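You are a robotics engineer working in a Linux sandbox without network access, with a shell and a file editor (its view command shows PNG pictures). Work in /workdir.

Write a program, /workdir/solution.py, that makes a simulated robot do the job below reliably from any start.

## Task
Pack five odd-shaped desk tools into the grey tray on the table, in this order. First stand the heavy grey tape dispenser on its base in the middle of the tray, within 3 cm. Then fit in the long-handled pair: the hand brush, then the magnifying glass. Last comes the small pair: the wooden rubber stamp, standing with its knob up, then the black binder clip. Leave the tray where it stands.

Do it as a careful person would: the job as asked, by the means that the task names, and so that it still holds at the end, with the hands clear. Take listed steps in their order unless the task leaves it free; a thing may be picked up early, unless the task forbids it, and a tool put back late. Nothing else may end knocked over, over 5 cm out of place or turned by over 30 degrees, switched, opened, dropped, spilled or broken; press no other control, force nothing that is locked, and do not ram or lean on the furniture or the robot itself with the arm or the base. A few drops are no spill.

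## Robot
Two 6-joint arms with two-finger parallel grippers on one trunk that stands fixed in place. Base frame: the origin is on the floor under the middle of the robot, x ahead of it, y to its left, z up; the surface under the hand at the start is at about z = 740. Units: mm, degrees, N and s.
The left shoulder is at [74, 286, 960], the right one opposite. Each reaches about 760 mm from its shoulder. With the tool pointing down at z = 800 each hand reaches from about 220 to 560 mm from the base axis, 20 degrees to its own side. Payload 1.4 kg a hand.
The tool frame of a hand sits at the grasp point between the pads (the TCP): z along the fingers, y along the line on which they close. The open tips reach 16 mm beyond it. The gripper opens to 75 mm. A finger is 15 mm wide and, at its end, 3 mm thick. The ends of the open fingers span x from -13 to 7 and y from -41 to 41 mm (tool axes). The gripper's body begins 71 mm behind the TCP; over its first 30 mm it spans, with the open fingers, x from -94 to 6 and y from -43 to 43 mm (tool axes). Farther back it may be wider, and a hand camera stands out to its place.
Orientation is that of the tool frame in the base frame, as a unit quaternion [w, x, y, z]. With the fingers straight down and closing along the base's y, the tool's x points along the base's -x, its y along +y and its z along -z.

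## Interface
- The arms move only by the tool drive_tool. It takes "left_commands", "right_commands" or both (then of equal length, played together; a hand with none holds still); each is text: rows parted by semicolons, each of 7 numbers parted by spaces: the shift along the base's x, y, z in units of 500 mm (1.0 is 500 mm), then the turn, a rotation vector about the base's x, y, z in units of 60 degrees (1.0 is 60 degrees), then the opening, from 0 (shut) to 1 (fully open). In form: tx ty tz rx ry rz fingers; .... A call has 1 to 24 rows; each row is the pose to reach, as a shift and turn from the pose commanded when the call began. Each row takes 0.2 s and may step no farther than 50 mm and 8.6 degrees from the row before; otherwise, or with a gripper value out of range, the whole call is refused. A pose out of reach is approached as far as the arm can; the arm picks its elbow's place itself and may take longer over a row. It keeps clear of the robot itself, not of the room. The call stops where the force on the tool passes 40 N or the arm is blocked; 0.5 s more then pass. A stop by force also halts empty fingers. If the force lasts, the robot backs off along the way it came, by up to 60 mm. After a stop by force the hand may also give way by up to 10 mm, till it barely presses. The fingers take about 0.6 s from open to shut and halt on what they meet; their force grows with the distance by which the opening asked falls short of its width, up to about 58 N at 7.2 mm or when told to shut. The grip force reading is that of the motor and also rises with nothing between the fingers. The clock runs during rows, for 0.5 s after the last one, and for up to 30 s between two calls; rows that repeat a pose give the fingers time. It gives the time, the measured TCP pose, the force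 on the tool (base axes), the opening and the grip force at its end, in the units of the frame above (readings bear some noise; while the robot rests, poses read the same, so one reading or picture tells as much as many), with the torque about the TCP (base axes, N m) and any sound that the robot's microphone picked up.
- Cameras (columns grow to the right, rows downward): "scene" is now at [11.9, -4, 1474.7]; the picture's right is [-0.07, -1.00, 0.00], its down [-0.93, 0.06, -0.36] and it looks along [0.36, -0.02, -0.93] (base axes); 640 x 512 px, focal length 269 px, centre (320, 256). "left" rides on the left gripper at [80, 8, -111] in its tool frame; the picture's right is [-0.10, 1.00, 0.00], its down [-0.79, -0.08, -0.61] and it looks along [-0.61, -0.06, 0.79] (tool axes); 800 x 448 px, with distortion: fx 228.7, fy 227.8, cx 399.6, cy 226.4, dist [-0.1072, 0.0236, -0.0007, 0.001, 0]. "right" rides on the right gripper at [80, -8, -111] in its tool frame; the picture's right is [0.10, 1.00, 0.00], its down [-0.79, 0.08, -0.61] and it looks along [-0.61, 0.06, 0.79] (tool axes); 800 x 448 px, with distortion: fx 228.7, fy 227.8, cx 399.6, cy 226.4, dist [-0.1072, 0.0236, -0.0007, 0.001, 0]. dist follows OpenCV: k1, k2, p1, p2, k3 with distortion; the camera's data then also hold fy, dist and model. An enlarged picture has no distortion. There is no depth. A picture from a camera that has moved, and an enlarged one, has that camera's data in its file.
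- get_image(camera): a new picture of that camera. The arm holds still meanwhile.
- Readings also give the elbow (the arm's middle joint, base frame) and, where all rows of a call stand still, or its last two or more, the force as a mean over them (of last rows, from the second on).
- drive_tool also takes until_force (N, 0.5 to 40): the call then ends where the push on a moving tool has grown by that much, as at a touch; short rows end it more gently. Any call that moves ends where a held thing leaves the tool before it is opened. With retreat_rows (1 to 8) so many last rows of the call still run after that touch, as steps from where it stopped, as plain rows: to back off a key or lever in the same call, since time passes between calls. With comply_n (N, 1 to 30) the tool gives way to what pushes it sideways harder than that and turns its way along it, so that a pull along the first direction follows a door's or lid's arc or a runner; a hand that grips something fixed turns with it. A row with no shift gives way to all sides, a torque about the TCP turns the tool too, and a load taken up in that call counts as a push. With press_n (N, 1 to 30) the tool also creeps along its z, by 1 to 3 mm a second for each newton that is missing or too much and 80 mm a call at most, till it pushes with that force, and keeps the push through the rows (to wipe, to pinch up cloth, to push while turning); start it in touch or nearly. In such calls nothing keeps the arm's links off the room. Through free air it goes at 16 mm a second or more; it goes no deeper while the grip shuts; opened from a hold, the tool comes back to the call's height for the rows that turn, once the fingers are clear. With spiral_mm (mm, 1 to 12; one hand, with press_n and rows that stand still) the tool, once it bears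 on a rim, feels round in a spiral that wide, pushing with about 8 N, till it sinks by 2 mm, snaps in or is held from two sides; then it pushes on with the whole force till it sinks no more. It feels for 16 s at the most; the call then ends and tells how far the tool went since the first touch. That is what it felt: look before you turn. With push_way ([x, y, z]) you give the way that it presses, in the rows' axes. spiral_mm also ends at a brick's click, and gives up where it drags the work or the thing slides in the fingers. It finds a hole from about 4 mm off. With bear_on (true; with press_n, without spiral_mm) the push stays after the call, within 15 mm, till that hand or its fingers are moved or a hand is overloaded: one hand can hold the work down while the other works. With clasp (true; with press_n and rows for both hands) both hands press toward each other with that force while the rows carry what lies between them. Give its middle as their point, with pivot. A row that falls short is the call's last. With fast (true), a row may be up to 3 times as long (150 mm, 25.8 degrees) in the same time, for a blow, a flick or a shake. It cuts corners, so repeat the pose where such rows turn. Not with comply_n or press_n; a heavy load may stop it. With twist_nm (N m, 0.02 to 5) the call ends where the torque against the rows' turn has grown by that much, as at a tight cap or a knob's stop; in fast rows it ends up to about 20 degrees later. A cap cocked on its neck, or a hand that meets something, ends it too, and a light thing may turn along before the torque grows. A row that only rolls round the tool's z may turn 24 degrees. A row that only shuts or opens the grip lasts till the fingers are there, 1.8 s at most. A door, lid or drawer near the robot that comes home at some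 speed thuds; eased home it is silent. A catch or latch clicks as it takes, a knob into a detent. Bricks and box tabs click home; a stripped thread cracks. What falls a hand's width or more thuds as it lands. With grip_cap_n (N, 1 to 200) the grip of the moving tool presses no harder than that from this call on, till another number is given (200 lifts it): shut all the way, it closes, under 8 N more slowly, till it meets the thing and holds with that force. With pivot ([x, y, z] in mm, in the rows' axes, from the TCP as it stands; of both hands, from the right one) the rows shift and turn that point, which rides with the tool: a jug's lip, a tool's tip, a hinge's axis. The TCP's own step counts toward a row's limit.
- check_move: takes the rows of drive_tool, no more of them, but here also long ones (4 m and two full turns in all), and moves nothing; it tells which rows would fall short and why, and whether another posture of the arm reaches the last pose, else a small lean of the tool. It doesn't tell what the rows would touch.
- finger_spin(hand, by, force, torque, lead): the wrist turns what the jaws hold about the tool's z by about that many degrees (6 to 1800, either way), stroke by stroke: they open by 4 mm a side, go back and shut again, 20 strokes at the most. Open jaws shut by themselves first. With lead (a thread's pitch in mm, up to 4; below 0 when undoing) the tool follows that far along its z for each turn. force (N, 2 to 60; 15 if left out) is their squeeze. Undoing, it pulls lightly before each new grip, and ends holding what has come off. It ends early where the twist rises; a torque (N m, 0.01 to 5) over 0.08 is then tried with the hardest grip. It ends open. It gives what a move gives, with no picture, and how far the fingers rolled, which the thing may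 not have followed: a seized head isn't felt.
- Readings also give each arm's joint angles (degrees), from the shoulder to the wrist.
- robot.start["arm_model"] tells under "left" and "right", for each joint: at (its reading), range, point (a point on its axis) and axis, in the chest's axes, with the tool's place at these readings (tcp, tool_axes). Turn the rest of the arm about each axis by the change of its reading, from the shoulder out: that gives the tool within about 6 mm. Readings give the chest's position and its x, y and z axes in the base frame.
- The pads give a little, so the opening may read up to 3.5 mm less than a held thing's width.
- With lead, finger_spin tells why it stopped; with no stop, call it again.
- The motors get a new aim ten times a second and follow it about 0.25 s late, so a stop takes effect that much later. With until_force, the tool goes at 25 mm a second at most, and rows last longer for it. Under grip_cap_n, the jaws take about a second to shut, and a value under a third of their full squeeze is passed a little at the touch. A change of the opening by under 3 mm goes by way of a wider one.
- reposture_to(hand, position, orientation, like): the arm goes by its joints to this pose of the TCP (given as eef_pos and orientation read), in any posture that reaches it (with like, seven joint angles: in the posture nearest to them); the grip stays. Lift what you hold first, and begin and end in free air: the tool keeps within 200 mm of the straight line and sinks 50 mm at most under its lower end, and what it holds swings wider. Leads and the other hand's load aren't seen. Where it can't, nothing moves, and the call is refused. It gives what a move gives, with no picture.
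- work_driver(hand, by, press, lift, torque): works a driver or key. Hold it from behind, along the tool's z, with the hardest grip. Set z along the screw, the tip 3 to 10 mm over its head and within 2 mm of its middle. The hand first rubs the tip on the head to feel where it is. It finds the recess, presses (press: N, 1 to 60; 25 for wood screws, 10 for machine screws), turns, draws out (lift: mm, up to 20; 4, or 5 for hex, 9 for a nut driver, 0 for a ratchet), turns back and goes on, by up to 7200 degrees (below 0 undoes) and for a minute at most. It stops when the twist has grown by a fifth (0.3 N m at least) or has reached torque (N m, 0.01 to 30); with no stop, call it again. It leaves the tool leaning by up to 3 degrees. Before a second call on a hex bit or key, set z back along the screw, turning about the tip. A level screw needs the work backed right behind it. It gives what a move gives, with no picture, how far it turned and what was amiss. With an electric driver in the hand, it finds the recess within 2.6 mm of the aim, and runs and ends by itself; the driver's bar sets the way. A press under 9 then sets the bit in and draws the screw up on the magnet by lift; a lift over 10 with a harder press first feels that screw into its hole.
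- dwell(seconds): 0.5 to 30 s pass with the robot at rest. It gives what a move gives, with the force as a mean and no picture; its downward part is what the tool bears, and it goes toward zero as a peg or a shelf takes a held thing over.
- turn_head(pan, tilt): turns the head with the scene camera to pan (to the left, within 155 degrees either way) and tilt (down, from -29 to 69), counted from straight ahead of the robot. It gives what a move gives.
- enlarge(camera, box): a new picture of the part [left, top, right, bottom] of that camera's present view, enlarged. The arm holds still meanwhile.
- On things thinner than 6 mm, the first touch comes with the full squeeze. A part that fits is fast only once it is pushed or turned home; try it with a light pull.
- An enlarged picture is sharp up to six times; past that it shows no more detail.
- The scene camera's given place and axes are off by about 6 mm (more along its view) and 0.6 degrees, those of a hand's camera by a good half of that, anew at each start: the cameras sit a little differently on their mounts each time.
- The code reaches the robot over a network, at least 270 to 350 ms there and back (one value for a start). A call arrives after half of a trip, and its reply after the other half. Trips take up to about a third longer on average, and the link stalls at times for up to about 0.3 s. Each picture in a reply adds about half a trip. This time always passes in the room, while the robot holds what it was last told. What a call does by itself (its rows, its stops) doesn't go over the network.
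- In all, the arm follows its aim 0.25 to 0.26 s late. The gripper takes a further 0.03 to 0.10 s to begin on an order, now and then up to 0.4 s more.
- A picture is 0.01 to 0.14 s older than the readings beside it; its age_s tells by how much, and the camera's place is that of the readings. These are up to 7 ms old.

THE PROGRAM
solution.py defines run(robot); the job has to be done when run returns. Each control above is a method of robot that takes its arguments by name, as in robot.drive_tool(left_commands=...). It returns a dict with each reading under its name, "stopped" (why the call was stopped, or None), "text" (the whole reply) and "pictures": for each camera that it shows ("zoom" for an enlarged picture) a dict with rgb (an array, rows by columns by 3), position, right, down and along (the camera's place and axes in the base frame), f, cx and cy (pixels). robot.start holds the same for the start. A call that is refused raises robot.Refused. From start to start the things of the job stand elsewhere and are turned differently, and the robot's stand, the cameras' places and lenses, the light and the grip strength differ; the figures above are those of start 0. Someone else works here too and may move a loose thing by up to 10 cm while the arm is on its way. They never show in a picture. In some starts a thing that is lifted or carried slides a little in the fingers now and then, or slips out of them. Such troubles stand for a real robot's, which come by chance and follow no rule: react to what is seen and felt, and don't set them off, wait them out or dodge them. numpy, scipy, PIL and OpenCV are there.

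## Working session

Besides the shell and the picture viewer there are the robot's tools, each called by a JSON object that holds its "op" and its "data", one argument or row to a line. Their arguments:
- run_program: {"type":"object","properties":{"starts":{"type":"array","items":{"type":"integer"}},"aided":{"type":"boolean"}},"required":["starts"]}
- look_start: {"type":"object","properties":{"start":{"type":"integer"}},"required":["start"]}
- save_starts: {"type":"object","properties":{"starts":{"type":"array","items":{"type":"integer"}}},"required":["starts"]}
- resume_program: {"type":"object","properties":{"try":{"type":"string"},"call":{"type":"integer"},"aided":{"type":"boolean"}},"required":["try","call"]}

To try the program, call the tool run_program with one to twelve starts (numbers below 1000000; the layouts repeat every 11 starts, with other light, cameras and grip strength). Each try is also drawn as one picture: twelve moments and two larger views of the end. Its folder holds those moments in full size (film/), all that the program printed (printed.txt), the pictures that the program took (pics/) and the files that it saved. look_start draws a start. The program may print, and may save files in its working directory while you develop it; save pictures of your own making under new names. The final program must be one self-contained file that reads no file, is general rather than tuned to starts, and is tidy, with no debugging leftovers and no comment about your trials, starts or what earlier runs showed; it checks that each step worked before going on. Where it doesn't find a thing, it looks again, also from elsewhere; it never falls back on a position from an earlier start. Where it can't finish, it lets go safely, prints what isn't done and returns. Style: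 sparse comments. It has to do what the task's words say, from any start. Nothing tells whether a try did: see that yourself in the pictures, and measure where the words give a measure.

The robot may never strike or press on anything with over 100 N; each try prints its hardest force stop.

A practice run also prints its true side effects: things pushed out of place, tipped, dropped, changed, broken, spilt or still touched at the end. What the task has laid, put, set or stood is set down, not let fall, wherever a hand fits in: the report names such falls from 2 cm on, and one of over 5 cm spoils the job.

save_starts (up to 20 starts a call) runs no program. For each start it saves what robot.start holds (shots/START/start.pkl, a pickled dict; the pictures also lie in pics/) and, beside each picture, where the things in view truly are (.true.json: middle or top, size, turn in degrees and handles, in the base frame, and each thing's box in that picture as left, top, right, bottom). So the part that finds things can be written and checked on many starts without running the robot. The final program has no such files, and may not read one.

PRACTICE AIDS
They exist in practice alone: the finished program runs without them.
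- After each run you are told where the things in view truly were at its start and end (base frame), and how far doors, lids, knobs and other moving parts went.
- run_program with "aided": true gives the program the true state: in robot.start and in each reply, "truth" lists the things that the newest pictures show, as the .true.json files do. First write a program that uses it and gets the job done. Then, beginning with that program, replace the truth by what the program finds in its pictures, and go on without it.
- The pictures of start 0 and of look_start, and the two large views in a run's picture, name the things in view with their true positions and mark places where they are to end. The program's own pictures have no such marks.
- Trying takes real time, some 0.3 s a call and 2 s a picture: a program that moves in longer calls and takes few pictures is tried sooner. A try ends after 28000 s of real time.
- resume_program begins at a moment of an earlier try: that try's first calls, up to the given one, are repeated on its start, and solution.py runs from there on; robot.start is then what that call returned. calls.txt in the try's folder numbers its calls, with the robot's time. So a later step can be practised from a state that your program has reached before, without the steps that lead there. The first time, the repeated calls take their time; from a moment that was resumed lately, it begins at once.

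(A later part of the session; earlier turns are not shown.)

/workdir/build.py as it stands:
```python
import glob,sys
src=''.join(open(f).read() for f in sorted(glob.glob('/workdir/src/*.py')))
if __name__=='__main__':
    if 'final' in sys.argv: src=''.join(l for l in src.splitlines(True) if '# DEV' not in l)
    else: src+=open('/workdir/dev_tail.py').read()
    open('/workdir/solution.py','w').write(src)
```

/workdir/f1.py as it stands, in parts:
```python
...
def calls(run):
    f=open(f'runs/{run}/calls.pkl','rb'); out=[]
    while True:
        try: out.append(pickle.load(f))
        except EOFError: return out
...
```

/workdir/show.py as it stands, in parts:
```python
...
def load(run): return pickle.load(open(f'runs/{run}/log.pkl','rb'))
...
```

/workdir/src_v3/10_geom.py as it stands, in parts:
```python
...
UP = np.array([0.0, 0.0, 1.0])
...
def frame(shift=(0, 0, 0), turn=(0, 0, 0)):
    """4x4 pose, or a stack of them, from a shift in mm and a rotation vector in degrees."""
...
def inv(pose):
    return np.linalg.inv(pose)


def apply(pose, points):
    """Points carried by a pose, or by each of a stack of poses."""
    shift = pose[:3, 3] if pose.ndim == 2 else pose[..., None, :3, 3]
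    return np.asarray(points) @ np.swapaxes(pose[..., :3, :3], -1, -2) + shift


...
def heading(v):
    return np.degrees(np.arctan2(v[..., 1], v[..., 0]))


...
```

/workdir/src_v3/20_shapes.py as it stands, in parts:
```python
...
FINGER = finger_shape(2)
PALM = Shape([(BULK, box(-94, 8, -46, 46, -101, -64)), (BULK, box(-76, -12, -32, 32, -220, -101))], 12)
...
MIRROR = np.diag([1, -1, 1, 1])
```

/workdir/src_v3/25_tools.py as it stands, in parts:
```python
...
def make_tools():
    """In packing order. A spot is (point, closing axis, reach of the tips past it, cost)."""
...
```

```bash
cd /workdir; export OMP_NUM_THREADS=1 OPENBLAS_NUM_THREADS=1; cat core.py | head -40; python - <<'E'
import cv2,numpy as np
a=cv2.imread('runs/017_start57/o172.jpg');b=cv2.imread('runs/017_start57/o183.jpg')
cv2.imwrite('v/a.png',np.vstack([a,b]))
print(a.shape)
E
```

```text
import build,time,pickle,sys,glob
exec(compile(build.src+open('/workdir/dev_tail.py').read(),'all','exec'))
from show import *
cv2.setNumThreads(1)
def truepose(t): return frame([*t['centre'][:2],t['foot_top_z'][0]],[0,0,t['yaw']+(90 if t['name']=='letter tray' else 0)])
def draw(view,bodies,others=(),s=1):
    im=cv2.resize(bright(view.rgb),None,fx=s,fy=s,interpolation=cv2.INTER_CUBIC)
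    for o in outlines([view],bodies,others):
        for (u,v),k in zip((o.pixel+.5)*s-.5,o.support()): cv2.circle(im,(int(u*16),int(v*16)),14,(int(255*(1-min(1,k*1.6))),int(255*min(1,k*1.6)),0),-1,cv2.LINE_AA,4)
    return im
(448, 800, 3)
```

View /workdir/v/a.png

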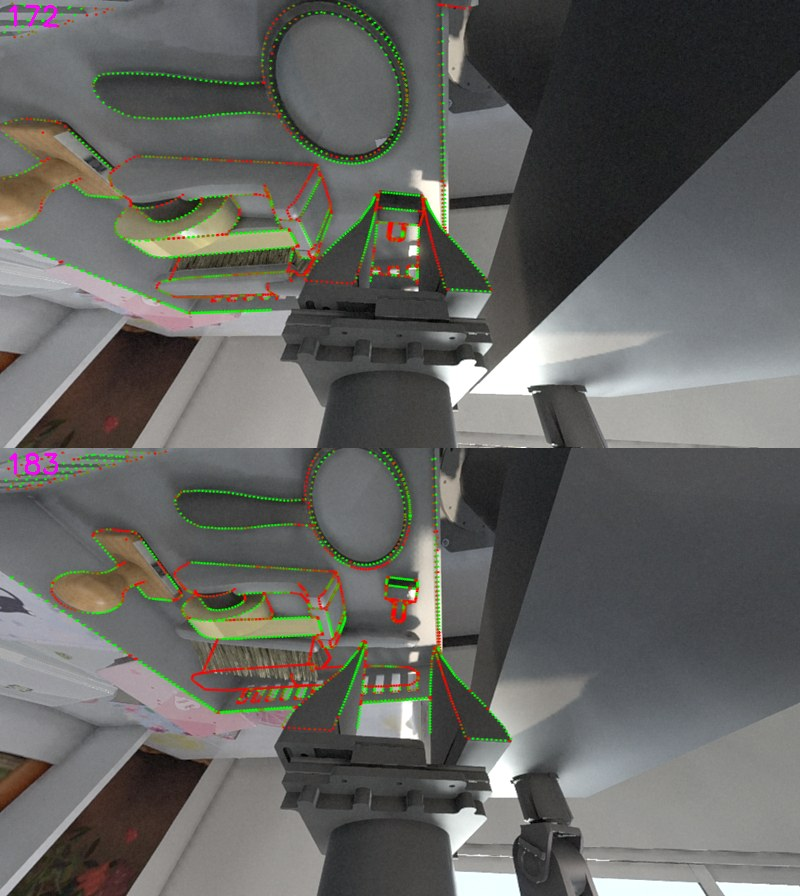

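```bash
cd /workdir; export OMP_NUM_THREADS=1 OPENBLAS_NUM_THREADS=1; cat > g1.py <<'E'
from core import *
from scipy.spatial import cKDTree
d=pickle.load(open('runs/017_start57/o172.pkl','rb'))
print([(n,p[:3,3],heading(p[:3,0])) for n,p in d['poses']])
tools=make_tools()
brush=[p for n,p in d['poses'] if n==len(tools[1].shape.corners)][0]
palm=[p for n,p in d['poses'] if n==len(PALM.corners)][0]
tree=cKDTree(apply(brush,tools[1].shape.cloud))
for dz in (0,-10,-20,-25,-30,-33,-36):
  for w in (31,49):
    p=frame(dz*UP)@palm; jaw=frame((0,w/2,0))
    out=[]
    for nm,pts in (('f1',apply(p@jaw,FINGER.cloud)),('f2',apply(p@MIRROR@jaw,FINGER.cloud)),('palm',apply(p,PALM.cloud))):
        dd,_=tree.query(pts); k=dd.argmin(); out.append((nm,round(dd[k],1),apply(inv(p),pts[k]),apply(inv(brush),pts[k])))
    print(dz,w,p[2,3].round(),*out)
E
python g1.py
```

```text
[(280, array([361.6,   6.4, 740. ]), np.float64(0.7221203054203601)), (352, array([372.8,  -4.6, 744.3]), np.float64(-10.567499892056727)), (80, array([360.7,  74.6, 744. ]), np.float64(1.1217998237231839)), (320, array([309.1, -70.8, 744.5]), np.float64(171.07996403351464)), (280, array([484.1, -50. , 744. ]), np.float64(76.58850464529783)), (32, array([213.2,   3.4, 796.7]), np.float64(-104.11294490587261)), (32, array([243.4,  -4.3, 797.2]), np.float64(-104.11294490587261)), (16, array([228.3,  -0.5, 797. ]), np.float64(-104.11294490587261)), (42, array([233.4,  18.7, 777.5]), np.float64(-14.340069266620445))]
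0 31 797.0 ('f1', np.float64(29.0), array([-41.5,  16.7, -24.7]), array([-141.2,  -33.4,   82.9])) ('f2', np.float64(35.0), array([-45.8, -17.4, -29.7]), array([-107.6,  -39.2,   89.2])) ('palm', np.float64(53.7), array([-69. ,  14.2, -64. ]), array([-134.4,  -14.7,  126.6]))
0 49 797.0 ('f1', np.float64(30.5), array([-41.5,  25.7, -24.7]), array([-149.9,  -31. ,   82.7])) ('f2', np.float64(37.1), array([-45.8, -26.4, -29.7]), array([-99. , -41.6,  89.4])) ('palm', np.float64(53.7), array([-69. ,  14.2, -64. ]), array([-134.4,  -14.7,  126.6]))
-10 31 787.0 ('f1', np.float64(24.0), array([-56.1,  18.2, -39.6]), array([-139.9,  -21.6,   90.3])) ('f2', np.float64(29.7), array([-59.3, -17.9, -41.8]), array([-104.4,  -28.5,   93.6])) ('palm', np.float64(43.8), array([-70.9,  14.1, -64. ]), array([-133.7,  -12.8,  117. ]))
-10 49 787.0 ('f1', np.float64(26.1), array([-50.1,  26.3, -34.8]), array([-148.9,  -24.3,   84.2])) ('f2', np.float64(31.7), array([-59.3, -26.9, -41.8]), array([-95.7, -30.9,  93.8])) ('palm', np.float64(43.8), array([-70.9,  14.1, -64. ]), array([-133.7,  -12.8,  117. ]))
-20 31 777.0 ('f1', np.float64(16.7), array([-62.6,  17.9, -43.9]), array([-138.1,  -16.2,   85.6])) ('f2', np.float64(22.5), array([-62.6, -17.9, -43.9]), array([-103.6,  -25.7,   86.3])) ('palm', np.float64(34.0), array([-72.9,  14.9, -64. ]), array([-133.9,  -10.6,  107.3]))
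-20 49 777.0 ('f1', np.float64(20.0), array([-62.6,  26.9, -43.9]), array([-146.8,  -13.8,   85.5])) ('f2', np.float64(24.6), array([-62.6, -26.9, -43.9]), array([-94.9, -28.1,  86.5])) ('palm', np.float64(34.0), array([-72.9,  14.9, -64. ]), array([-133.9,  -10.6,  107.3]))
-25 31 772.0 ('f1', np.float64(13.4), array([-62.6,  17.9, -43.9]), array([-138.1,  -16.1,   80.6])) ('f2', np.float64(19.2), array([-66.4, -19. , -46.4]), array([-101.7,  -22.7,   84.5])) ('palm', np.float64(29.0), array([-72.9,  14.9, -64. ]), array([-133.9,  -10.6,  102.3]))
-25 49 772.0 ('f1', np.float64(16.6), array([-62.6,  26.9, -43.9]), array([-146.8,  -13.8,   80.5])) ('f2', np.float64(21.3), array([-66.4, -28. , -46.4]), array([-93. , -25.1,  84.7])) ('palm', np.float64(29.0), array([-72.9,  14.9, -64. ]), array([-133.9,  -10.6,  102.3]))
-30 31 767.0 ('f1', np.float64(10.2), array([-66.4,  19. , -46.4]), array([-138.3,  -12.6,   78.8])) ('f2', np.float64(15.6), array([-70.4, -19.4, -49. ]), array([-100.4,  -19.4,   82.8])) ('palm', np.float64(24.1), array([-72.9,  14.9, -64. ]), array([-133.8,  -10.5,   97.3]))
-30 49 767.0 ('f1', np.float64(13.5), array([-62.6,  26.9, -43.9]), array([-146.8,  -13.7,   75.5])) ('f2', np.float64(17.8), array([-69.5, -27.1, -48.7]), array([-93.2, -22.3,  82.5])) ('palm', np.float64(24.1), array([-72.9,  14.9, -64. ]), array([-133.8,  -10.5,   97.3]))
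-33 31 764.0 ('f1', np.float64(8.0), array([-69.5,  18.1, -48.7]), array([-136.8,  -10.3,   78.7])) ('f2', np.float64(13.5), array([-78.9, -19. , -53.6]), array([-98.9, -12. ,  85.8])) ('palm', np.float64(21.2), array([-72.9,  14.9, -64. ]), array([-133.8,  -10.5,   94.3]))
-33 49 764.0 ('f1', np.float64(11.7), array([-66.4,  28. , -46.4]), array([-147. ,  -10.1,   75.6])) ('f2', np.float64(15.3), array([-78.9, -28. , -53.6]), array([-90.2, -14.4,  86. ])) ('palm', np.float64(21.2), array([-72.9,  14.9, -64. ]), array([-133.8,  -10.5,   94.3]))
-36 31 761.0 ('f1', np.float64(6.2), array([-69.5,  18.1, -48.7]), array([-136.8,  -10.3,   75.7])) ('f2', np.float64(10.8), array([-78.9, -19. , -53.6]), array([-98.9, -12. ,  82.8])) ('palm', np.float64(18.2), array([-75.5,  14.4, -64. ]), array([-132.6,   -8.2,   91.8]))
-36 49 761.0 ('f1', np.float64(9.5), array([-69.5,  27.1, -48.7]), array([-145.5,   -7.9,   75.5])) ('f2', np.float64(12.9), array([-78.9, -28. , -53.6]), array([-90.2, -14.4,  83. ])) ('palm', np.float64(18.2), array([-75.5,  14.4, -64. ]), array([-132.6,   -8.2,   91.8]))
```

```bash
cd /workdir; export OMP_NUM_THREADS=1 OPENBLAS_NUM_THREADS=1; sed -n '/^\[193/,/^\[231/p' runs/017_start61/log.txt | grep -E " move | route | trouble" | cut -c1-170; python - <<'E'
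import pickle,numpy as np
np.set_printoptions(precision=1,suppress=True,linewidth=200)
f=open('runs/017_start61/calls.pkl','rb')
while True:
    try: n,name,kw,r=pickle.load(f)
    except EOFError: break
    if n==0: print(np.array(r['arm_model']['right']['range']).tolist())
    if 197<=n<=230 and 'right_eef_pos' in r: print(n,r['right_eef_pos'],r['right_joint angles'],r['right_elbow'],[ (k,r[k]) for k in r if 'reach' in k])
E
```

```text
[195 346s] move r [ 515.9 -214.7  854.5] left [ 0.7 -0.1  3.1] [-0.1 -0.   0.3] sag [-0.  -0.2 -0.2  0.3 -0.2 -0. ]
[196 347s] route [0.0]
[197 351s] move r [309.3  31.9 861.7] left [ 1.1 -0.6  0.8] [-0.  -0.2 -0.2] sag [-0.  -0.3 -0.2  0.2  0.1 -0. ]
[199 354s] move r [309.3  31.9 845.7] left [ 0.2  0.8 -0.3] [ 0.6  0.1 -0.1] sag [-0.1 -0.4  0.1 -0.4  0.   0.2]
[200 355s] trouble the right hand didn't finish its move (right hand out of reach, approached as far as the arm can)
[202 358s] move r [309.9  32.3 857.7] left [2.1 1.3 5.2] [0.4 0.1 0. ] sag [-0.2 -0.4 -0.7  0.7 -0.2 -0.2]
[202 358s] route [0.0]
[203 359s] move r [309.3  31.9 861.7] left [ 0.2  0.2 -0.9] [-0.2 -0.2 -0.2] sag [ 0.  -0.1 -0.8  0.6  0.4 -0.1]
[205 362s] move r [309.3  31.9 845.7] left [-1.  -0.5  0.9] [0.2 0.1 0.4] sag [ 0.  -0.5 -0.3  0.2  0.2 -0.4]
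[206 363s] trouble the right hand didn't finish its move (right hand out of reach, approached as far as the arm can)
[208 366s] move r [309.6  31.8 857.8] left [1.4 1.  5.2] [ 0.6 -0.1 -0.2] sag [-0.1 -0.6 -0.3  0.3  0.   0.1]
[208 366s] route [0.0]
[209 367s] move r [309.3  31.9 861.7] left [-0.6 -0.  -1.2] [-0.3  0.3 -0. ] sag [-0.  -0.3 -0.6  0.7  0.1  0.1]
[211 370s] move r [309.3  31.9 845.7] left [1.3 1.  1.4] [ 0.4 -0.3  0.2] sag [-0.1 -0.5 -0.4  0.   0.1 -0.2]
[212 372s] trouble the right hand didn't finish its move (right hand out of reach, approached as far as the arm can)
[214 375s] move r [309.3  31.3 857.8] left [1.2 2.  4.1] [ 0.6  0.2 -0. ] sag [-0.2 -0.3 -0.6  0.4 -0.4  0.1]
[214 375s] route [0.0]
[215 376s] move r [309.3  31.9 861.7] left [-0.7 -0.9  0.3] [-0.2 -0.1 -0.3] sag [ 0.  -0.4 -0.5  0.7  0.2  0.3]
[217 379s] route [0.0]
[218 382s] move r [272.2   0.1 861.7] left [-1.   0.5  1.2] [0.  0.9 0.2] sag [-0.  -0.1 -1.2  1.7 -0.4  0.3]
[220 385s] move r [272.2   0.1 845.7] left [1.3 0.7 0.5] [ 0.5 -0.3  0.1] sag [-0.1 -0.1 -1.   1.1 -0.4  0.1]
[221 387s] move r [272.2   0.1 817.7] left [-1.1 -0.3  1.3] [-0.1  0.1 -0.1] sag [ 0.1 -0.5 -1.   1.4 -0.1  0.4]
[222 388s] move r [272.2   0.1 793.7] left [ 0.9 -1.   0.3] [ 0.1 -0.2 -0.2] sag [ 0.  -0.7 -0.7  1.1  0.1  0.3]
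[224 390s] move r [272.2   0.1 785.7] left [0.1 0.1 0.5] [0.1 0.1 0.1] sag [ 0.  -0.8 -0.6  1.1  0.1  0.2]
[225 391s] move r [272.2   0.1 781.7] left [-0.2  0.1  0.1] [0.3 0.6 0.1] sag [-0.2 -0.7 -0.8  1.3 -0.4  0.2]
[226 392s] move r [272.2   0.1 777.7] left [ 0.2  1.1 -0.2] [ 0.3  0.2 -0.2] sag [-0.1 -0.6 -0.8  0.8 -0.4  0.5]
[227 394s] move r [272.2   0.1 773.7] left [-1.  -3.5 -4.1] [-0.7  0.6  0. ] sag [-0.3 -0.1 -0.6  1.2 -0.3  0.1]
[228 395s] move r [272.2   0.1 769.7] left [-3.2 -2.7 -6.4] [-0.9  0.6  0.1] sag [ 0.   0.7 -0.5  1.2  0.1 -0. ]
[231 400s] move r [276.6   5.  802.7] left [0.4 1.  3. ] [ 0.2  0.  -0.1] sag [ 0.  -0.4 -0.5  1.1  0.1  0.4]
[[-148.0, 173.0], [-88.0, 118.0], [0.0, 0.0], [2.0, 175.0], [-88.0, 88.0], [2.0, 178.0], [-118.0, 118.0]]
197 [306.2, 36.7, 872.0] [60.3, 15.4, 0.0, 119.6, 9.0, 114.6, 33.3] [105.0, -222.0, 1214.9] []
199 [299.8, 48.7, 855.2] [62.1, 19.1, 0.0, 118.5, 7.6, 115.6, 36.1] [110.3, -206.0, 1208.9] []
200 [300.5, 50.0, 844.2] [62.0, 20.6, 0.0, 119.6, 4.8, 115.4, 36.2] [113.0, -200.0, 1207.2] [('right hand out of reach, approached as far as the arm can', "row 1 (row 1: the arm would meet the robot's body; short by 4.0 mm and 0.0 degrees)")]
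201 [300.5, 49.9, 844.2] [62.0, 20.6, 0.0, 119.6, 4.8, 115.5, 36.2] [113.0, -200.0, 1207.2] []
202 [298.4, 48.6, 861.7] [62.2, 18.1, 0.0, 118.2, 9.1, 115.6, 36.4] [107.9, -209.8, 1210.9] []
203 [299.8, 49.3, 871.8] [61.8, 16.9, 0.0, 117.2, 10.7, 114.9, 36.3] [106.1, -215.0, 1212.9] []
205 [302.2, 49.2, 854.5] [61.8, 19.4, 0.0, 118.3, 7.5, 115.6, 36.6] [110.9, -205.1, 1209.0] []
206 [301.6, 48.5, 842.7] [61.8, 20.8, 0.0, 119.7, 4.7, 115.6, 36.5] [114.1, -200.1, 1207.1] [('right hand out of reach, approached as far as the arm can', "row 2 (row 2: the arm would meet the robot's body; short by 16.0 mm and 0.0 degrees)")]
207 [301.5, 48.6, 842.5] [61.8, 20.8, 0.0, 119.7, 4.7, 115.6, 36.5] [114.1, -200.1, 1207.1] []
208 [300.1, 47.6, 862.3] [62.0, 18.3, 0.0, 117.5, 10.0, 115.6, 36.4] [108.1, -209.1, 1211.0] []
209 [301.8, 48.7, 872.6] [61.7, 16.9, 0.0, 117.2, 10.6, 115.3, 36.3] [106.0, -215.1, 1212.9] []
211 [299.9, 48.1, 854.3] [61.9, 19.1, 0.0, 118.6, 7.7, 115.4, 36.7] [110.1, -206.0, 1209.0] []
212 [301.3, 48.4, 842.6] [61.9, 20.8, 0.0, 119.6, 4.9, 115.6, 36.4] [113.9, -200.1, 1207.0] [('right hand out of reach, approached as far as the arm can', "row 2 (row 2: the arm would meet the robot's body; short by 16.0 mm and 0.0 degrees)")]
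213 [301.1, 48.5, 842.6] [61.9, 20.8, 0.0, 119.6, 4.9, 115.6, 36.4] [113.9, -200.1, 1207.0] []
214 [299.9, 46.5, 863.7] [62.1, 18.0, 0.0, 117.7, 10.1, 116.1, 36.3] [107.9, -210.0, 1211.0] []
215 [301.9, 50.0, 871.4] [61.6, 17.2, 0.0, 117.2, 10.3, 114.9, 36.0] [106.1, -213.9, 1212.0] []
217 [301.8, 49.8, 871.9] [61.6, 17.1, 0.0, 117.1, 10.4, 114.9, 36.0] [106.1, -213.9, 1212.0] []
218 [265.6, 17.1, 870.5] [48.7, 8.2, 0.0, 129.5, 6.7, 62.1, -36.2] [97.9, -257.2, 1220.9] []
220 [263.4, 15.0, 855.1] [48.8, 10.0, 0.0, 131.4, 3.5, 62.1, -36.8] [103.0, -251.1, 1219.9] []
221 [265.8, 16.0, 826.3] [48.5, 14.9, 0.0, 134.0, -4.5, 61.7, -37.3] [117.8, -233.9, 1215.0] []
222 [263.8, 16.7, 803.3] [48.8, 19.2, 0.0, 135.4, -10.0, 61.9, -37.0] [130.1, -220.1, 1209.2] []
224 [261.5, 20.0, 794.9] [49.7, 20.9, 0.0, 136.1, -13.2, 62.7, -35.7] [134.0, -213.0, 1207.0] []
225 [261.8, 20.0, 791.3] [49.9, 21.6, 0.0, 136.3, -14.1, 63.2, -35.7] [135.0, -210.2, 1204.9] []
226 [261.4, 19.0, 787.6] [49.6, 22.4, 0.0, 136.3, -14.6, 62.8, -36.1] [138.1, -207.9, 1203.9] []
227 [262.6, 23.6, 787.5] [49.8, 22.9, 0.0, 136.3, -16.5, 62.6, -35.3] [139.1, -206.0, 1203.2] []
228 [264.8, 22.8, 785.8] [49.5, 23.4, 0.0, 136.4, -17.1, 62.4, -35.6] [141.0, -205.1, 1202.0] []
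229 [265.9, 25.2, 787.6] [49.5, 23.3, 0.0, 136.6, -18.1, 62.3, -35.5] [141.0, -205.1, 1202.0] []
230 [266.0, 25.0, 787.4] [49.5, 23.3, 0.0, 136.6, -18.1, 62.4, -35.6] [141.0, -205.1, 1202.0] []
```

```bash
cd /workdir; sed -n '/^\[18 /,/^\[50/p' runs/017_start61/log.txt | grep -vE " option| route " | cut -c1-190; python - <<'E'
import cv2,numpy as np
ims=[cv2.imread(f'runs/017_start61/{n}.jpg') for n in ('i028','o034','o041')]
cv2.imwrite('v/a.png',np.vstack([i[60:380] for i in ims]))
E
```

```text
[18 6s] observe right [ -3.4 -10.2  -0.1  -2.7  -2.6   0.4] 0.34 ta:0.28/82 ha:0.29/734 ma:0.45/195 ru:0.08/67 bi:0.20/241
[18 6s] plan tape dispenser right (c2.0 p[ 510.1 -274.1  765.9] yaw-89 lean0 roll-0 open75 tilt8) 
[19 65s] move r [ 496.1 -274.3  864.9] left [ 0.2 -0.4  1.7] [-0.4 -0.2  0.1] sag [ 0.  -0.  -0.1  0.2  0.2 -0. ]
[20 65s] observe right [ 3.5  8.4  3.8 -0.5 -0.3 -0. ] 0.46 ta:0.49/1222 ru:0.36/284 bi:0.44/101
[21 67s] move r [ 498.2 -273.2  839.1] left [ 0.6 -0.6  1.9] [ 0.2 -0.1  0. ] sag [-0.1 -0.1 -0.4  0.5  0.  -0.1]
[22 67s] observe right [ 0.6  0.9  0.6  0.2 -0.1 -0. ] 0.48 ta:0.49/1199 ru:0.39/303 bi:0.52/110
[23 70s] move r [ 504.1 -273.1  795.7] left [-0.3  0.9 -1.9] [-0.2  0.   0.2] sag [ 0.1  0.  -0.2  0.1  0.2 -0.2]
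[24 71s] move r [ 506.6 -273.1  777.9] left [-0.9  0.2 -0.2] [0.1 0.3 0. ] sag [ 0.   0.1 -0.3  0.4  0.1 -0.2]
[25 73s] move r [ 508.3 -273.1  766. ] left [ 0.3  0.2 -1. ] [-0.   0.2 -0.2] sag [ 0.1  0.4 -0.6  0.6  0.1  0. ]
[25 73s] at grasp [-0.2 -0.3 -1. ] [-0.2  0.  -0.2]
[27 76s] grip 57.70 56.60
[29 79s] move r [ 494.3 -273.2  865.1] left [11.6  2.3 21. ] [ 0.7 -3.2 -0.3] sag [ 0.1 -2.1 -1.1 -0.5 -0.9  0.3]
[30 80s] move r [ 494.3 -273.2  865.1] left [1.5 0.7 2. ] [ 0.6 -0.8  0.1] sag [-0.1 -2.4 -0.7 -1.3 -1.6  0.1]
[32 86s] move r [424.8   3.8 871. ] left [-6.8 -5.8 -3.1] [-1.6  1.8 -0. ] sag [-0.1 -2.1 -0.6  0.6 -1.3  0.1]
[33 87s] move r [424.8   3.8 871. ] left [-1.3 -1.8 -1.7] [-0.5  0.3 -0.3] sag [-0.1 -2.1 -0.1  0.6 -1.1  0.3]
[34 87s] held 0.41 663.94 [ 2.1  0.2  8.   0.1 -1.7 -0.2] 0.63
[34 87s] observe right [-3.9 12.9 -1.2  0.7  0.5 -0.2] 0.35 ha:0.41/581 ma:0.47/668 ru:0.53/368 bi:0.35/192
[34 87s] end 0 (c-0.9 p[427.1   3.1 779. ] yaw-12 lean2 roll0 open75 tilt0) [ 11. -12.   4.] -12.00
[35 90s] move r [427.1   3.1 863. ] left [-1.6  1.8  1.9] [0.3 0.2 0.7] sag [ 0.1 -2.1 -0.6  1.1 -1.4 -0.1]
[36 91s] move r [427.1   3.1 835. ] left [-0.3  0.6  3.9] [ 0.4 -0.1 -0.1] sag [ 0.1 -2.7 -0.2  1.  -1.5  0. ]
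[37 92s] move r [427.1   3.1 835. ] left [1.2 0.5 3.6] [ 0.5 -0.2  0.1] sag [ 0.  -3.2 -0.3  0.9 -1.7 -0.1]
[38 93s] move r [427.1   3.1 835. ] left [-0.9 -0.  -0.9] [-0.   0.5 -0.3] sag [ 0.  -2.9 -0.5  1.3 -1.9  0.1]
[39 94s] move r [427.1   3.1 811. ] left [-1.7 -0.4 -6.5] [-0.7  0.5  0.2] sag [ 0.2 -2.  -0.8  1.4 -1.5  0.1]
[40 96s] move r [427.1   3.1 811. ] left [ 1.2 -0.6 -1.6] [-0.1 -0.2 -0. ] sag [ 0.2 -1.9 -0.6  1.  -1.2  0.1]
[41 96s] held 0.63 679.75 [-0.  -0.1 -0.1  0.3  0.1 -0.2] 0.63
[41 96s] observe right [-2.3  2.  -0.3  0.1  0.1  0.2] 0.37 ha:0.33/488 ma:0.46/506 ru:0.59/102 bi:0.54/89
[42 98s] move r [427.1   3.1 793. ] left [-0.1 -0.7  0.4] [ 0.2  0.3 -0.2] sag [ 0.  -2.  -0.5  1.  -1.5  0.1]
[43 100s] move r [427.1   3.1 789. ] left [-0.6  0.2  0.6] [0.  0.2 0.3] sag [ 0.1 -1.9 -0.8  1.4 -1.5 -0.2]
[44 101s] move r [427.1   3.1 785. ] left [ 0.7 -1.5 -2.8] [-0.1  0.  -0.3] sag [-0.  -1.8 -0.4  0.9 -1.3 -0.1]
[45 102s] move r [427.1   3.1 781. ] left [-1.5  0.  -5.9] [-0.1  0.   0.2] sag [ 0.2 -1.6  0.6 -0.2 -1.1 -0.1]
[45 102s] down 7.90 [-1.3  0.3 -7.9]
[47 105s] sprang [0.2 0.5 0.2] [ 11.9 -13.5   4. ] yaw -12 tilt 0 | true [ 15. -11.  40.] yaw -12 tilt 0
[48 106s] move r [428.2   2.1 811.6] left [-0.4  0.7 -0.1] [ 0.1 -0.  -0. ] sag [ 0.1 -0.4  0.  -0.2  0.  -0.2]
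[49 108s] move r [428.2   2.1 886.6] left [-0.9 -1.6 -4.1] [-0.4  0.7 -0.2] sag [-0.   0.   0.2  0.   0.  -0.1]
[50 108s] observe right [ 2.7  0.9  1.8  0.1 -0.3  0.1] 0.42 ta:0.62/1135 ha:0.43/587 ma:0.51/696 ru:0.52/396 bi:0.36/193
```

View /workdir/v/a.png

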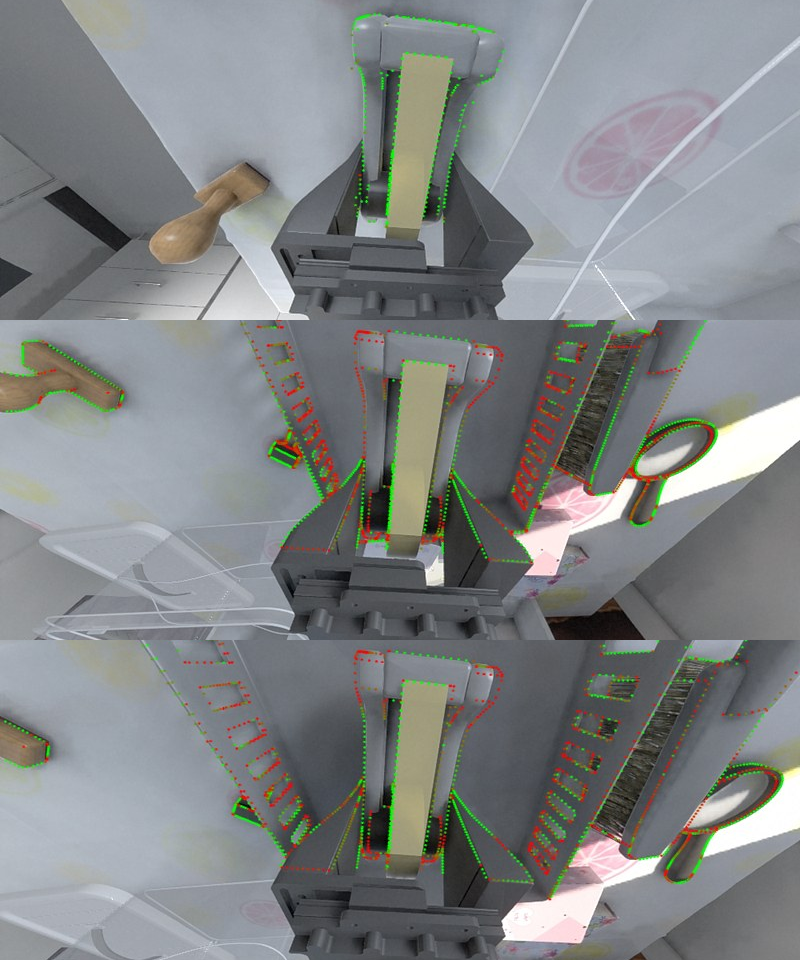

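```bash
cd /workdir; for s in 55 56 58 59 60 62 63 64 65; do echo == $s; grep -E " plan | grip | held | down | trouble|SOUND|STOPPED" runs/017_start$s/log.txt | python -c "
import sys,re
out=[]
for l in sys.stdin:
    l=l.split('] ',1)[1].strip()
    if l.startswith('plan'): print(' '.join(out)); out=[re.sub(r' p\[.*?\]','',l[5:]).replace(' roll0','').replace(' roll-0','').replace(' tilt0','')]
    elif l.startswith('held'):
        p=l.split(); a,b=float(p[1]),float(p[-1]); out.append(f'h{a:.2f}' + (' '+l[l.index('['):] if b>a+.05 else ''))
    elif l.startswith('down'): out.append('d'+l.split()[1])
    elif l.startswith('grip'): out.append('w'+l.split()[1])
    else: out.append('!'+l)
print(' '.join(out))"; done
```

```text
== 55

tape dispenser right (c0.1 yaw-90 lean0 open75) w57.70 h0.58 h0.56 d-2.91
hand brush left (c0.5 yaw-0 lean10 open58) w35.90 h0.43 h0.50 d0.09
magnifying glass left (c0.1 yaw71 lean1 open42) w16.40 h0.61 h0.65 d-0.96
rubber stamp right (c0.1 yaw26 lean0 open57) w29.60 h0.39 h0.51 d-1.93
binder clip right (c6.4 yaw18 lean10 open32) w13.30 h0.41 h0.40 d-0.86
== 56

tape dispenser right (c0.4 yaw-90 lean10 open75) w57.70 h0.62 h0.61 d-1.85
hand brush left (c5.8 yaw-1 lean10 open33) w21.80 h0.67 h0.63 d-0.36
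magnifying glass left (c0.2 yaw-31 lean9 open42) w16.20 h0.56 h0.54 [-0.6  0.  -0.2 -0.1  4.   0.1] 0.61 d1.37
rubber stamp right (c0.4 yaw89 lean0 open56) w29.90 h0.38 [ 0.5  0.1 -4.9 -0.6  1.8 -0.1] 0.49 h0.48 d8.95
binder clip right (c5.9 yaw-54 lean10 open40) w13.00 h0.49 h0.48 d-0.06
== 58

tape dispenser right (c0.3 yaw-90 lean10 open75) w57.90 h0.55 h0.56 d-0.23
hand brush left (c0.4 yaw-0 lean10 open58) w35.90 h0.57 h0.57 d-2.04
magnifying glass left (c0.1 yaw22 lean0 open42) w16.50 !trouble the magnifying glass has slipped out !STOPPED stopped in row 1 (left hand): the held thing left the tool; the commanded pose is now the measured one
magnifying glass left (c0.9 yaw26 lean10 open45) !trouble the magnifying glass isn't where it was
magnifying glass left (c0.9 yaw42 lean10 open45) w18.70 h0.54 [ 1.2  0.  -1.4  0.2  4.   0.1] 0.61 h0.45 [ 1.1 -0.1 -0.8  0.2  3.6  0.2] 0.53 d-0.65
rubber stamp right (c0.8 yaw20 lean20 open56) w29.50 h0.55 h0.48 d1.80
binder clip right (c2.1 yaw-37 lean0 open44) w31.00 h0.28 h0.43 d-1.61
== 59

tape dispenser right (c6.3 yaw-89 lean0 open65 tilt8) w57.80 h0.66 h0.67 d1.08
hand brush left (c0.7 yaw-1 lean10 open58) w35.60 h0.50 h0.47 d-0.62
magnifying glass left (c0.3 yaw-27 lean10 open42) w16.20 h0.62 h0.54 d-0.39
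rubber stamp right (c0.8 yaw8 lean20 open56) w30.00 h0.39 h0.34 d-0.13
binder clip right (c6.4 yaw22 lean10 open32) !trouble the binder clip isn't where it was
binder clip right (c0.0 yaw16 lean0 open58) w31.00 h0.53 h0.50 d-2.27
== 60

tape dispenser right (c6.7 yaw91 lean0 open65 tilt-8) w58.00 h0.56 h0.58 d-2.13
hand brush left (c4.1 yaw-1 lean0 open39) w21.60 h0.64 h0.64 d-0.78
magnifying glass left (c0.0 yaw3 lean1 open42) w16.40 h0.50 h0.52 [-1.   0.1 -0.6  0.   2.9 -0.3] 0.60 d0.76
rubber stamp right (c0.3 yaw85 lean10 open57) w29.60 h0.46 h0.39 d1.49
binder clip right (c0.3 yaw78 lean10 open58) w31.10 h0.20 [-1.1 -0.  -1.8  0.1  9.4 -0.1] 0.31 h0.38 [ 0.4  0.1 -2.9 -0.2  2.  -0.3] 0.50 d0.76
== 62

tape dispenser right (c0.3 yaw-89 lean10 open75) w58.00 h0.64 h0.64 d-3.40
hand brush left (c0.5 yaw0 lean10 open58) w35.70 h0.52 h0.56 d-1.82
magnifying glass left (c1.1 yaw-59 lean20 open42) w16.40 h0.58 h0.56 d0.00
rubber stamp right (c0.9 yaw-13 lean20 open57) w29.80 h0.35 [-0.6  0.2  0.6 -0.5 -0.7  0. ] 0.42 h0.37 [-0.6  0.2  0.7 -0.6 -0.8 -0.2] 0.44 d-0.51
binder clip right (c1.4 yaw-32 lean10 open50) w31.10 h0.38 h0.47 d-0.05
== 63

tape dispenser right (c0.4 yaw-91 lean10 open75) w58.00 h0.57 h0.58 d-0.75
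hand brush left (c0.4 yaw-3 lean10 open58) w35.60 h0.38 [2.7 0.  3.2 0.8 2.6 0.2] 0.48 h0.50 d0.04
magnifying glass left (c0.1 yaw23 lean0 open42) w16.60 h0.53 [-1.3 -0.1 -1.9 -0.1  4.7 -0.2] 0.62 h0.61 d-0.18
rubber stamp right (c0.9 yaw54 lean20 open56) w29.90 h0.50 h0.46 d-0.42
binder clip right (c0.3 yaw87 lean10 open58) w31.00 h0.47 [-0.1 -0.1 -0.2  0.1 -1.9  0.2] 0.53 h0.62 [ 1.3 -0.  -2.2 -0.  -1.3 -0. ] 0.69 d-1.99
== 64

tape dispenser right (c0.3 yaw-89 lean10 open75) w57.90 h0.57 h0.57 d-1.76
hand brush left (c6.9 yaw-4 lean10 open33) w21.80 h0.51 h0.47 d0.58
magnifying glass left (c1.0 yaw77 lean20 open42) !trouble the magnifying glass isn't where it was
magnifying glass left (c0.2 yaw35 lean10 open42) w16.30 h0.67 h0.61 h0.57 d-0.72
rubber stamp right (c0.3 yaw22 lean10 open57) w29.40 h0.42 [ 3.4  0.  -3.5 -0.6 -2.6 -0.3] 0.50 h0.41 d0.66
binder clip right (c0.9 yaw-76 lean10 open58) w31.00 h0.21 h0.21 d0.66
== 65

tape dispenser right (c3.2 yaw-89 lean10 open75 tilt8) w57.70 h0.58 h0.58 d-2.48
hand brush left (c0.5 yaw-0 lean10 open58) w35.50 h0.57 h0.58 d-0.95
magnifying glass left (c0.3 yaw42 lean1 open42) w0.00 !trouble the fingers didn't close on the magnifying glass as they should
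magnifying glass left (c0.9 yaw46 lean10 open45) w18.50 h0.60 h0.47 [ 1.1  0.  -0.6 -0.1  3.4 -0.1] 0.64 d3.27
rubber stamp right (c1.8 yaw55 lean30 open56) w29.60 h0.54 h0.55 d-3.07
binder clip right (c0.3 yaw-85 lean10 open58) !trouble the binder clip isn't where it was
binder clip right (c0.6 yaw-111 lean10 open58) w31.10 h0.39 h0.41 d-0.40
```

```bash
cd /workdir; grep -E "magnif| grip |at grasp" runs/017_start65/log.txt | cut -c1-200 | sed -n '2,16p'; echo; grep -E "magnif" runs/017_start58/log.txt | cut -c1-200 | sed -n '2,12p'; python - <<'E'
import pickle,glob
for s,nm in ((65,'magnifying glass'),(58,'magnifying glass'),(65,'binder clip'),(59,'binder clip'),(64,'magnifying glass'),(61,'binder clip')):
  last=None; o=[]
  for f in sorted(glob.glob(f'runs/017_start{s}/o*.pkl')):
    d=pickle.load(open(f,'rb')); t=d['truth'][nm]; k=(t['centre'],t['yaw'])
    if k!=last: o.append((d['n'],*k))
    last=k
  print(s,nm,o[:4])
E
```

```text
[22 57s] at grasp [ 1.4 -0.4  0.1] [-0.1  0.2 -0.4]
[24 60s] grip 57.70 56.60
[53 100s] unmoved magnifying glass 0.68 0.98 False 1.68 [ 93.6 337.4   0.5] yaw 43 tilt 0 | true [ 94. 337.   9.] yaw 43 tilt 0
[61 115s] at grasp [ 1.  -0.6  1.1] [-0.2  0.3 -0. ]
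[63 118s] grip 35.50 32.40
[89 154s] unmoved magnifying glass 0.68 0.98 False 2.16 [ 93.6 336.9   0.3] yaw 43 tilt 1 | true [ 94. 337.   9.] yaw 43 tilt 0
[90 154s] plan magnifying glass left (c0.3 p[553.  296.6 758.5] yaw42 lean1 roll-0 open42 tilt0) 
[100 177s] at grasp [-0.8  1.2  2.6] [ 0.1  0.3 -0.4]
[102 180s] grip 0.00 16.10
[103 182s] trouble the fingers didn't close on the magnifying glass as they should
[108 189s] unmoved magnifying glass 0.06 0.13 False 4.69 [ 89.7 337.4   0.2] yaw 38 tilt 1 | true [111. 316.   9.] yaw 46 tilt 0
[109 189s] find magnifying glass 1.01 [109.5 317.7   0.5] yaw 46 tilt 0 | true [111. 316.   9.] yaw 46 tilt 0
[109 189s] plan magnifying glass left (c0.9 p[557.3 262.5 758.3] yaw46 lean10 roll0 open45 tilt0) 
[116 205s] at grasp [-1.   0.4 -0.9] [0.1 0.  0.1]
[118 208s] grip 18.50 18.69

[49 94s] unmoved magnifying glass 0.59 0.88 False 6.48 [ -5.  401.6   0.5] yaw 17 tilt 0 | true [ -4. 403.   9.] yaw 19 tilt 0
[50 94s] find magnifying glass 0.94 [ -4.2 406.    0.6] yaw 19 tilt 0 | true [ -4. 403.   9.] yaw 19 tilt 0
[86 147s] unmoved magnifying glass 0.48 0.89 False 4.13 [ -5.  402.3   0.5] yaw 21 tilt 1 | true [ -4. 403.   9.] yaw 19 tilt 0
[86 147s] plan magnifying glass left (c0.1 p[411.1 413.8 758.6] yaw22 lean0 roll-0 open42 tilt0) 
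[96 164s] trouble the magnifying glass has slipped out
[102 171s] unmoved magnifying glass 0.17 0.48 False 6.25 [ -3.5 402.1   0.5] yaw 23 tilt 0 | true [-12. 390.   9.] yaw 26 tilt 0
[103 171s] find magnifying glass 0.97 [-12.7 392.7   0.5] yaw 26 tilt 0 | true [-12. 390.   9.] yaw 26 tilt 0
[103 171s] plan magnifying glass left (c0.9 p[386.1 396.2 758.3] yaw26 lean10 roll0 open45 tilt0) 
[107 181s] trouble the magnifying glass isn't where it was
[112 188s] unmoved magnifying glass 0.01 0.03 False 3.96 [-15.1 389.3   0.4] yaw 27 tilt 0 | true [ -3. 333.   9.] yaw 43 tilt 0
[113 188s] find magnifying glass 0.98 [ -3.8 335.4   0.6] yaw 43 tilt 0 | true [ -3. 333.   9.] yaw 43 tilt 0
65 magnifying glass [(13, [554.0, 304.0, 749.0], 43.0), (111, [571.0, 283.0, 749.0], 46.0), (124, [356.0, -25.0, 849.0], -70.0), (128, [344.0, -52.0, 781.0], -70.0)]
58 magnifying glass [(13, [406.0, 420.0, 749.0], 19.0), (105, [398.0, 407.0, 749.0], 26.0), (107, [407.0, 350.0, 749.0], 43.0), (127, [295.0, -2.0, 848.0], -70.0)]
65 binder clip [(13, [373.0, -298.0, 748.0], -176.0), (184, [421.0, -361.0, 748.0], 159.0), (206, [440.0, -116.0, 851.0], 0.0), (210, [439.0, -112.0, 784.0], 0.0)]
59 binder clip [(17, [400.0, -166.0, 748.0], 112.0), (164, [340.0, -220.0, 748.0], 106.0), (185, [306.0, 22.0, 847.0], -105.0), (189, [296.0, 22.0, 786.0], -105.0)]
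64 magnifying glass [(13, [344.0, 319.0, 749.0], -103.0), (89, [440.0, 253.0, 749.0], -145.0), (111, [349.0, -96.0, 834.0], 175.0), (116, [286.0, -61.0, 849.0], 75.0)]
61 binder clip [(16, [452.0, -154.0, 748.0], 49.0), (165, [513.0, -182.0, 748.0], 59.0), (198, [298.0, 15.0, 851.0], 110.0), (204, [290.0, 29.0, 851.0], 109.0)]
```

```bash
cd /workdir; sed -n '/^\[90 /,/^\[105/p' runs/017_start65/log.txt | grep -vE " option| route " | cut -c1-170; ls runs/017_start65/o09* runs/017_start65/o10*; python - <<'E'
import cv2,numpy as np,glob
fs=sorted(glob.glob('runs/017_start65/o09*.jpg'))
cv2.imwrite('v/a.png',np.vstack([cv2.imread(f)[:400] for f in fs]))
E
```

```text
[90 154s] find hand brush 0.67 [ 4.6 70.4  4. ] yaw -5 tilt 0 | true [ 5. 69. 43.] yaw -5 tilt 0
[90 154s] plan magnifying glass left (c0.3 p[553.  296.6 758.5] yaw42 lean1 roll-0 open42 tilt0) 
[91 166s] move l [553.  296.6 858.5] left [-3.6 -1.  -5.4] [-0.5  1.6 -0.2] sag [-0.1  1.  -1.   1.1 -0.1 -0. ]
[92 166s] observe left [14.7 22.  -2.   1.6 -1.3 -0.7] 0.50 ha:0.35/100 ma:0.64/599
[93 168s] move l [554.  295.9 792.4] left [ 4.1 -0.5  4.8] [ 0.4 -1.5 -0.4] sag [ 0.1 -0.  -0.1 -0.3  0.1 -0.3]
[94 169s] move l [554.  295.9 792.4] left [1.1 1.7 5.3] [ 0.2 -0.4  0.1] sag [-0.1 -0.6 -0.2 -0.   0.2 -0.3]
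[95 170s] move l [554.  295.9 792.4] left [-0.3 -1.4 -2.1] [0.1 0.1 0.3] sag [ 0.  -0.5  0.2 -0.4  0.2  0.1]
[96 170s] observe left [-4.6 -1.6 -0.8  0.   0.2 -0.7] 0.30 ma:0.25/478
[97 173s] move l [549.3 295.9 792.4] left [-1.1 -0.7 -0.6] [-0.2  0.2 -0.3] sag [ 0.1 -0.5  0.3 -0.3 -0.  -0.2]
[98 174s] move l [549.3 295.9 770.4] left [-0.6  0.9 -1.7] [0.1 0.6 0.1] sag [ 0.   0.1 -0.6  0.5  0.1 -0.1]
[99 176s] move l [549.3 295.9 758.4] left [1.5 0.3 1.8] [ 0.  -0.7  0.1] sag [-0.1 -0.5  0.1 -0.4  0.  -0.1]
[100 177s] move l [549.3 295.9 758.4] left [ 0.1 -1.4  2.6] [ 0.3 -0.1 -0.4] sag [ 0.2 -0.8  0.2 -0.2  0.3 -0.3]
[100 177s] at grasp [-0.8  1.2  2.6] [ 0.1  0.3 -0.4]
[102 180s] grip 0.00 16.10
[103 182s] trouble the fingers didn't close on the magnifying glass as they should
[105 186s] move l [555.7 295.9 856. ] left [-0.1 -0.3 -2.8] [ 0.1  0.4 -0.2] sag [ 0.   0.3 -0.1  0.1  0.   0. ]
runs/017_start65/o092.jpg
runs/017_start65/o092.pkl
runs/017_start65/o096.jpg
runs/017_start65/o096.pklls: cannot access 'runs/017_start65/o10*': No such file or directory
```

View /workdir/v/a.png

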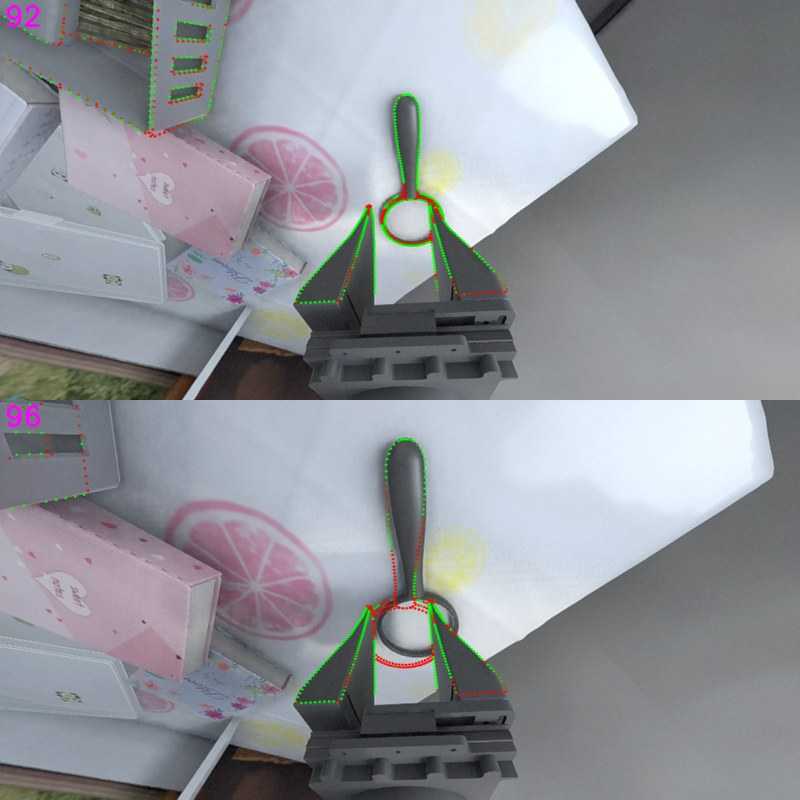

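```bash
cd /workdir; export OMP_NUM_THREADS=1 OPENBLAS_NUM_THREADS=1; ls runs/017_start65/pics | sed -n '1,200p' | tr '\n' ' '; cat h1.py | head -30; head -5 runs/017_start65/calls.txt
```

```text
000_left.json 000_left.png 000_right.json 000_right.png 000_scene.json 000_scene.png 005_scene.json 005_scene.png 006_zoom.json 006_zoom.png 007_zoom.json 007_zoom.png 008_zoom.json 008_zoom.png 010_zoom.json 010_zoom.png 012_zoom.json 012_zoom.png 014_zoom.json 014_zoom.png 015_zoom.json 015_zoom.png 016_zoom.json 016_zoom.png 018_zoom.json 018_zoom.png 019_zoom.json 019_zoom.png 020_zoom.json 020_zoom.png 023_zoom.json 023_zoom.png 025_zoom.json 025_zoom.png 032_zoom.json 032_zoom.png 040_zoom.json 040_zoom.png 047_zoom.json 047_zoom.png 062_zoom.json 062_zoom.png 066_zoom.json 066_zoom.png 067_zoom.json 067_zoom.png 070_zoom.json 070_zoom.png 072_zoom.json 072_zoom.png 080_zoom.json 080_zoom.png 087_zoom.json 087_zoom.png 093_zoom.json 093_zoom.png 105_zoom.json 105_zoom.png 109_zoom.json 109_zoom.png 110_zoom.json 110_zoom.png 111_zoom.json 111_zoom.png 114_zoom.json 114_zoom.png 119_zoom.json 119_zoom.png 132_zoom.json 132_zoom.png 133_zoom.json 133_zoom.png 134_zoom.json 134_zoom.png 136_zoom.json 136_zoom.png 139_zoom.json 139_zoom.png 145_zoom.json 145_zoom.png 151_zoom.json 151_zoom.png 156_zoom.json 156_zoom.png 168_zoom.json 168_zoom.png 171_zoom.json 171_zoom.png 172_zoom.json 172_zoom.png 175_zoom.json 175_zoom.png 177_zoom.json 177_zoom.png 183_zoom.json 183_zoom.png 188_zoom.json 188_zoom.png 194_zoom.json 194_zoom.png 207_zoom.json 207_zoom.png 211_zoom.json 211_zoom.png 212_zoom.json 212_zoom.png 213_zoom.json 213_zoom.png 216_zoom.json 216_zoom.png 218_zoom.json 218_zoom.png 222_zoom.json 222_zoom.png 223_zoom.json 223_zoom.png 224_zoom.json 224_zoom.png 227_zoom.json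 227_zoom.png 229_zoom.json 229_zoom.png 236_zoom.json 236_zoom.png 242_zoom.json 242_zoom.png 246_zoom.json 246_zoom.png 258_zoom.json 258_zoom.png 261_zoom.json 261_zoom.png 262_zoom.json 262_zoom.png from core import *
T=make_tools(); N={len(t.shape.corners):t for t in T}
for run in sys.argv[2:]:
    print(run)
    for f in sorted(glob.glob(f'runs/{run}/o*.pkl')):
        d=pickle.load(open(f,'rb')); k,p=d['poses'][-1]
        if k in N and N[k].name[:2] in sys.argv[1].split(','):
            t=N[k]; tr=d['truth'].get(t.name); y=d['truth']['letter tray']; tray=d['poses'][0][1]
            m=frame((*y['centre'][:2],TABLE),(0,0,y['yaw']+90))@inv(tray)@p
            c=apply(m,t.shape.corners)
            print(' ',d['n'],t.name[:2],'est-true',apply(m,t.shape.middle)-tr['centre'],'tilt est %.1f true'%slant(m[:3,2]),tr.get('tilt'),'low est %.0f true'%(c[:,2].min()),tr['foot_top_z'], 'yaw %.1f'%wrap(heading(m[:3,0])-tr['yaw']))
1 3.5 s drive_tool
2 6.0 s drive_tool
3 7.5 s turn_head
4 7.8 s get_image
5 8.4 s enlarge
```

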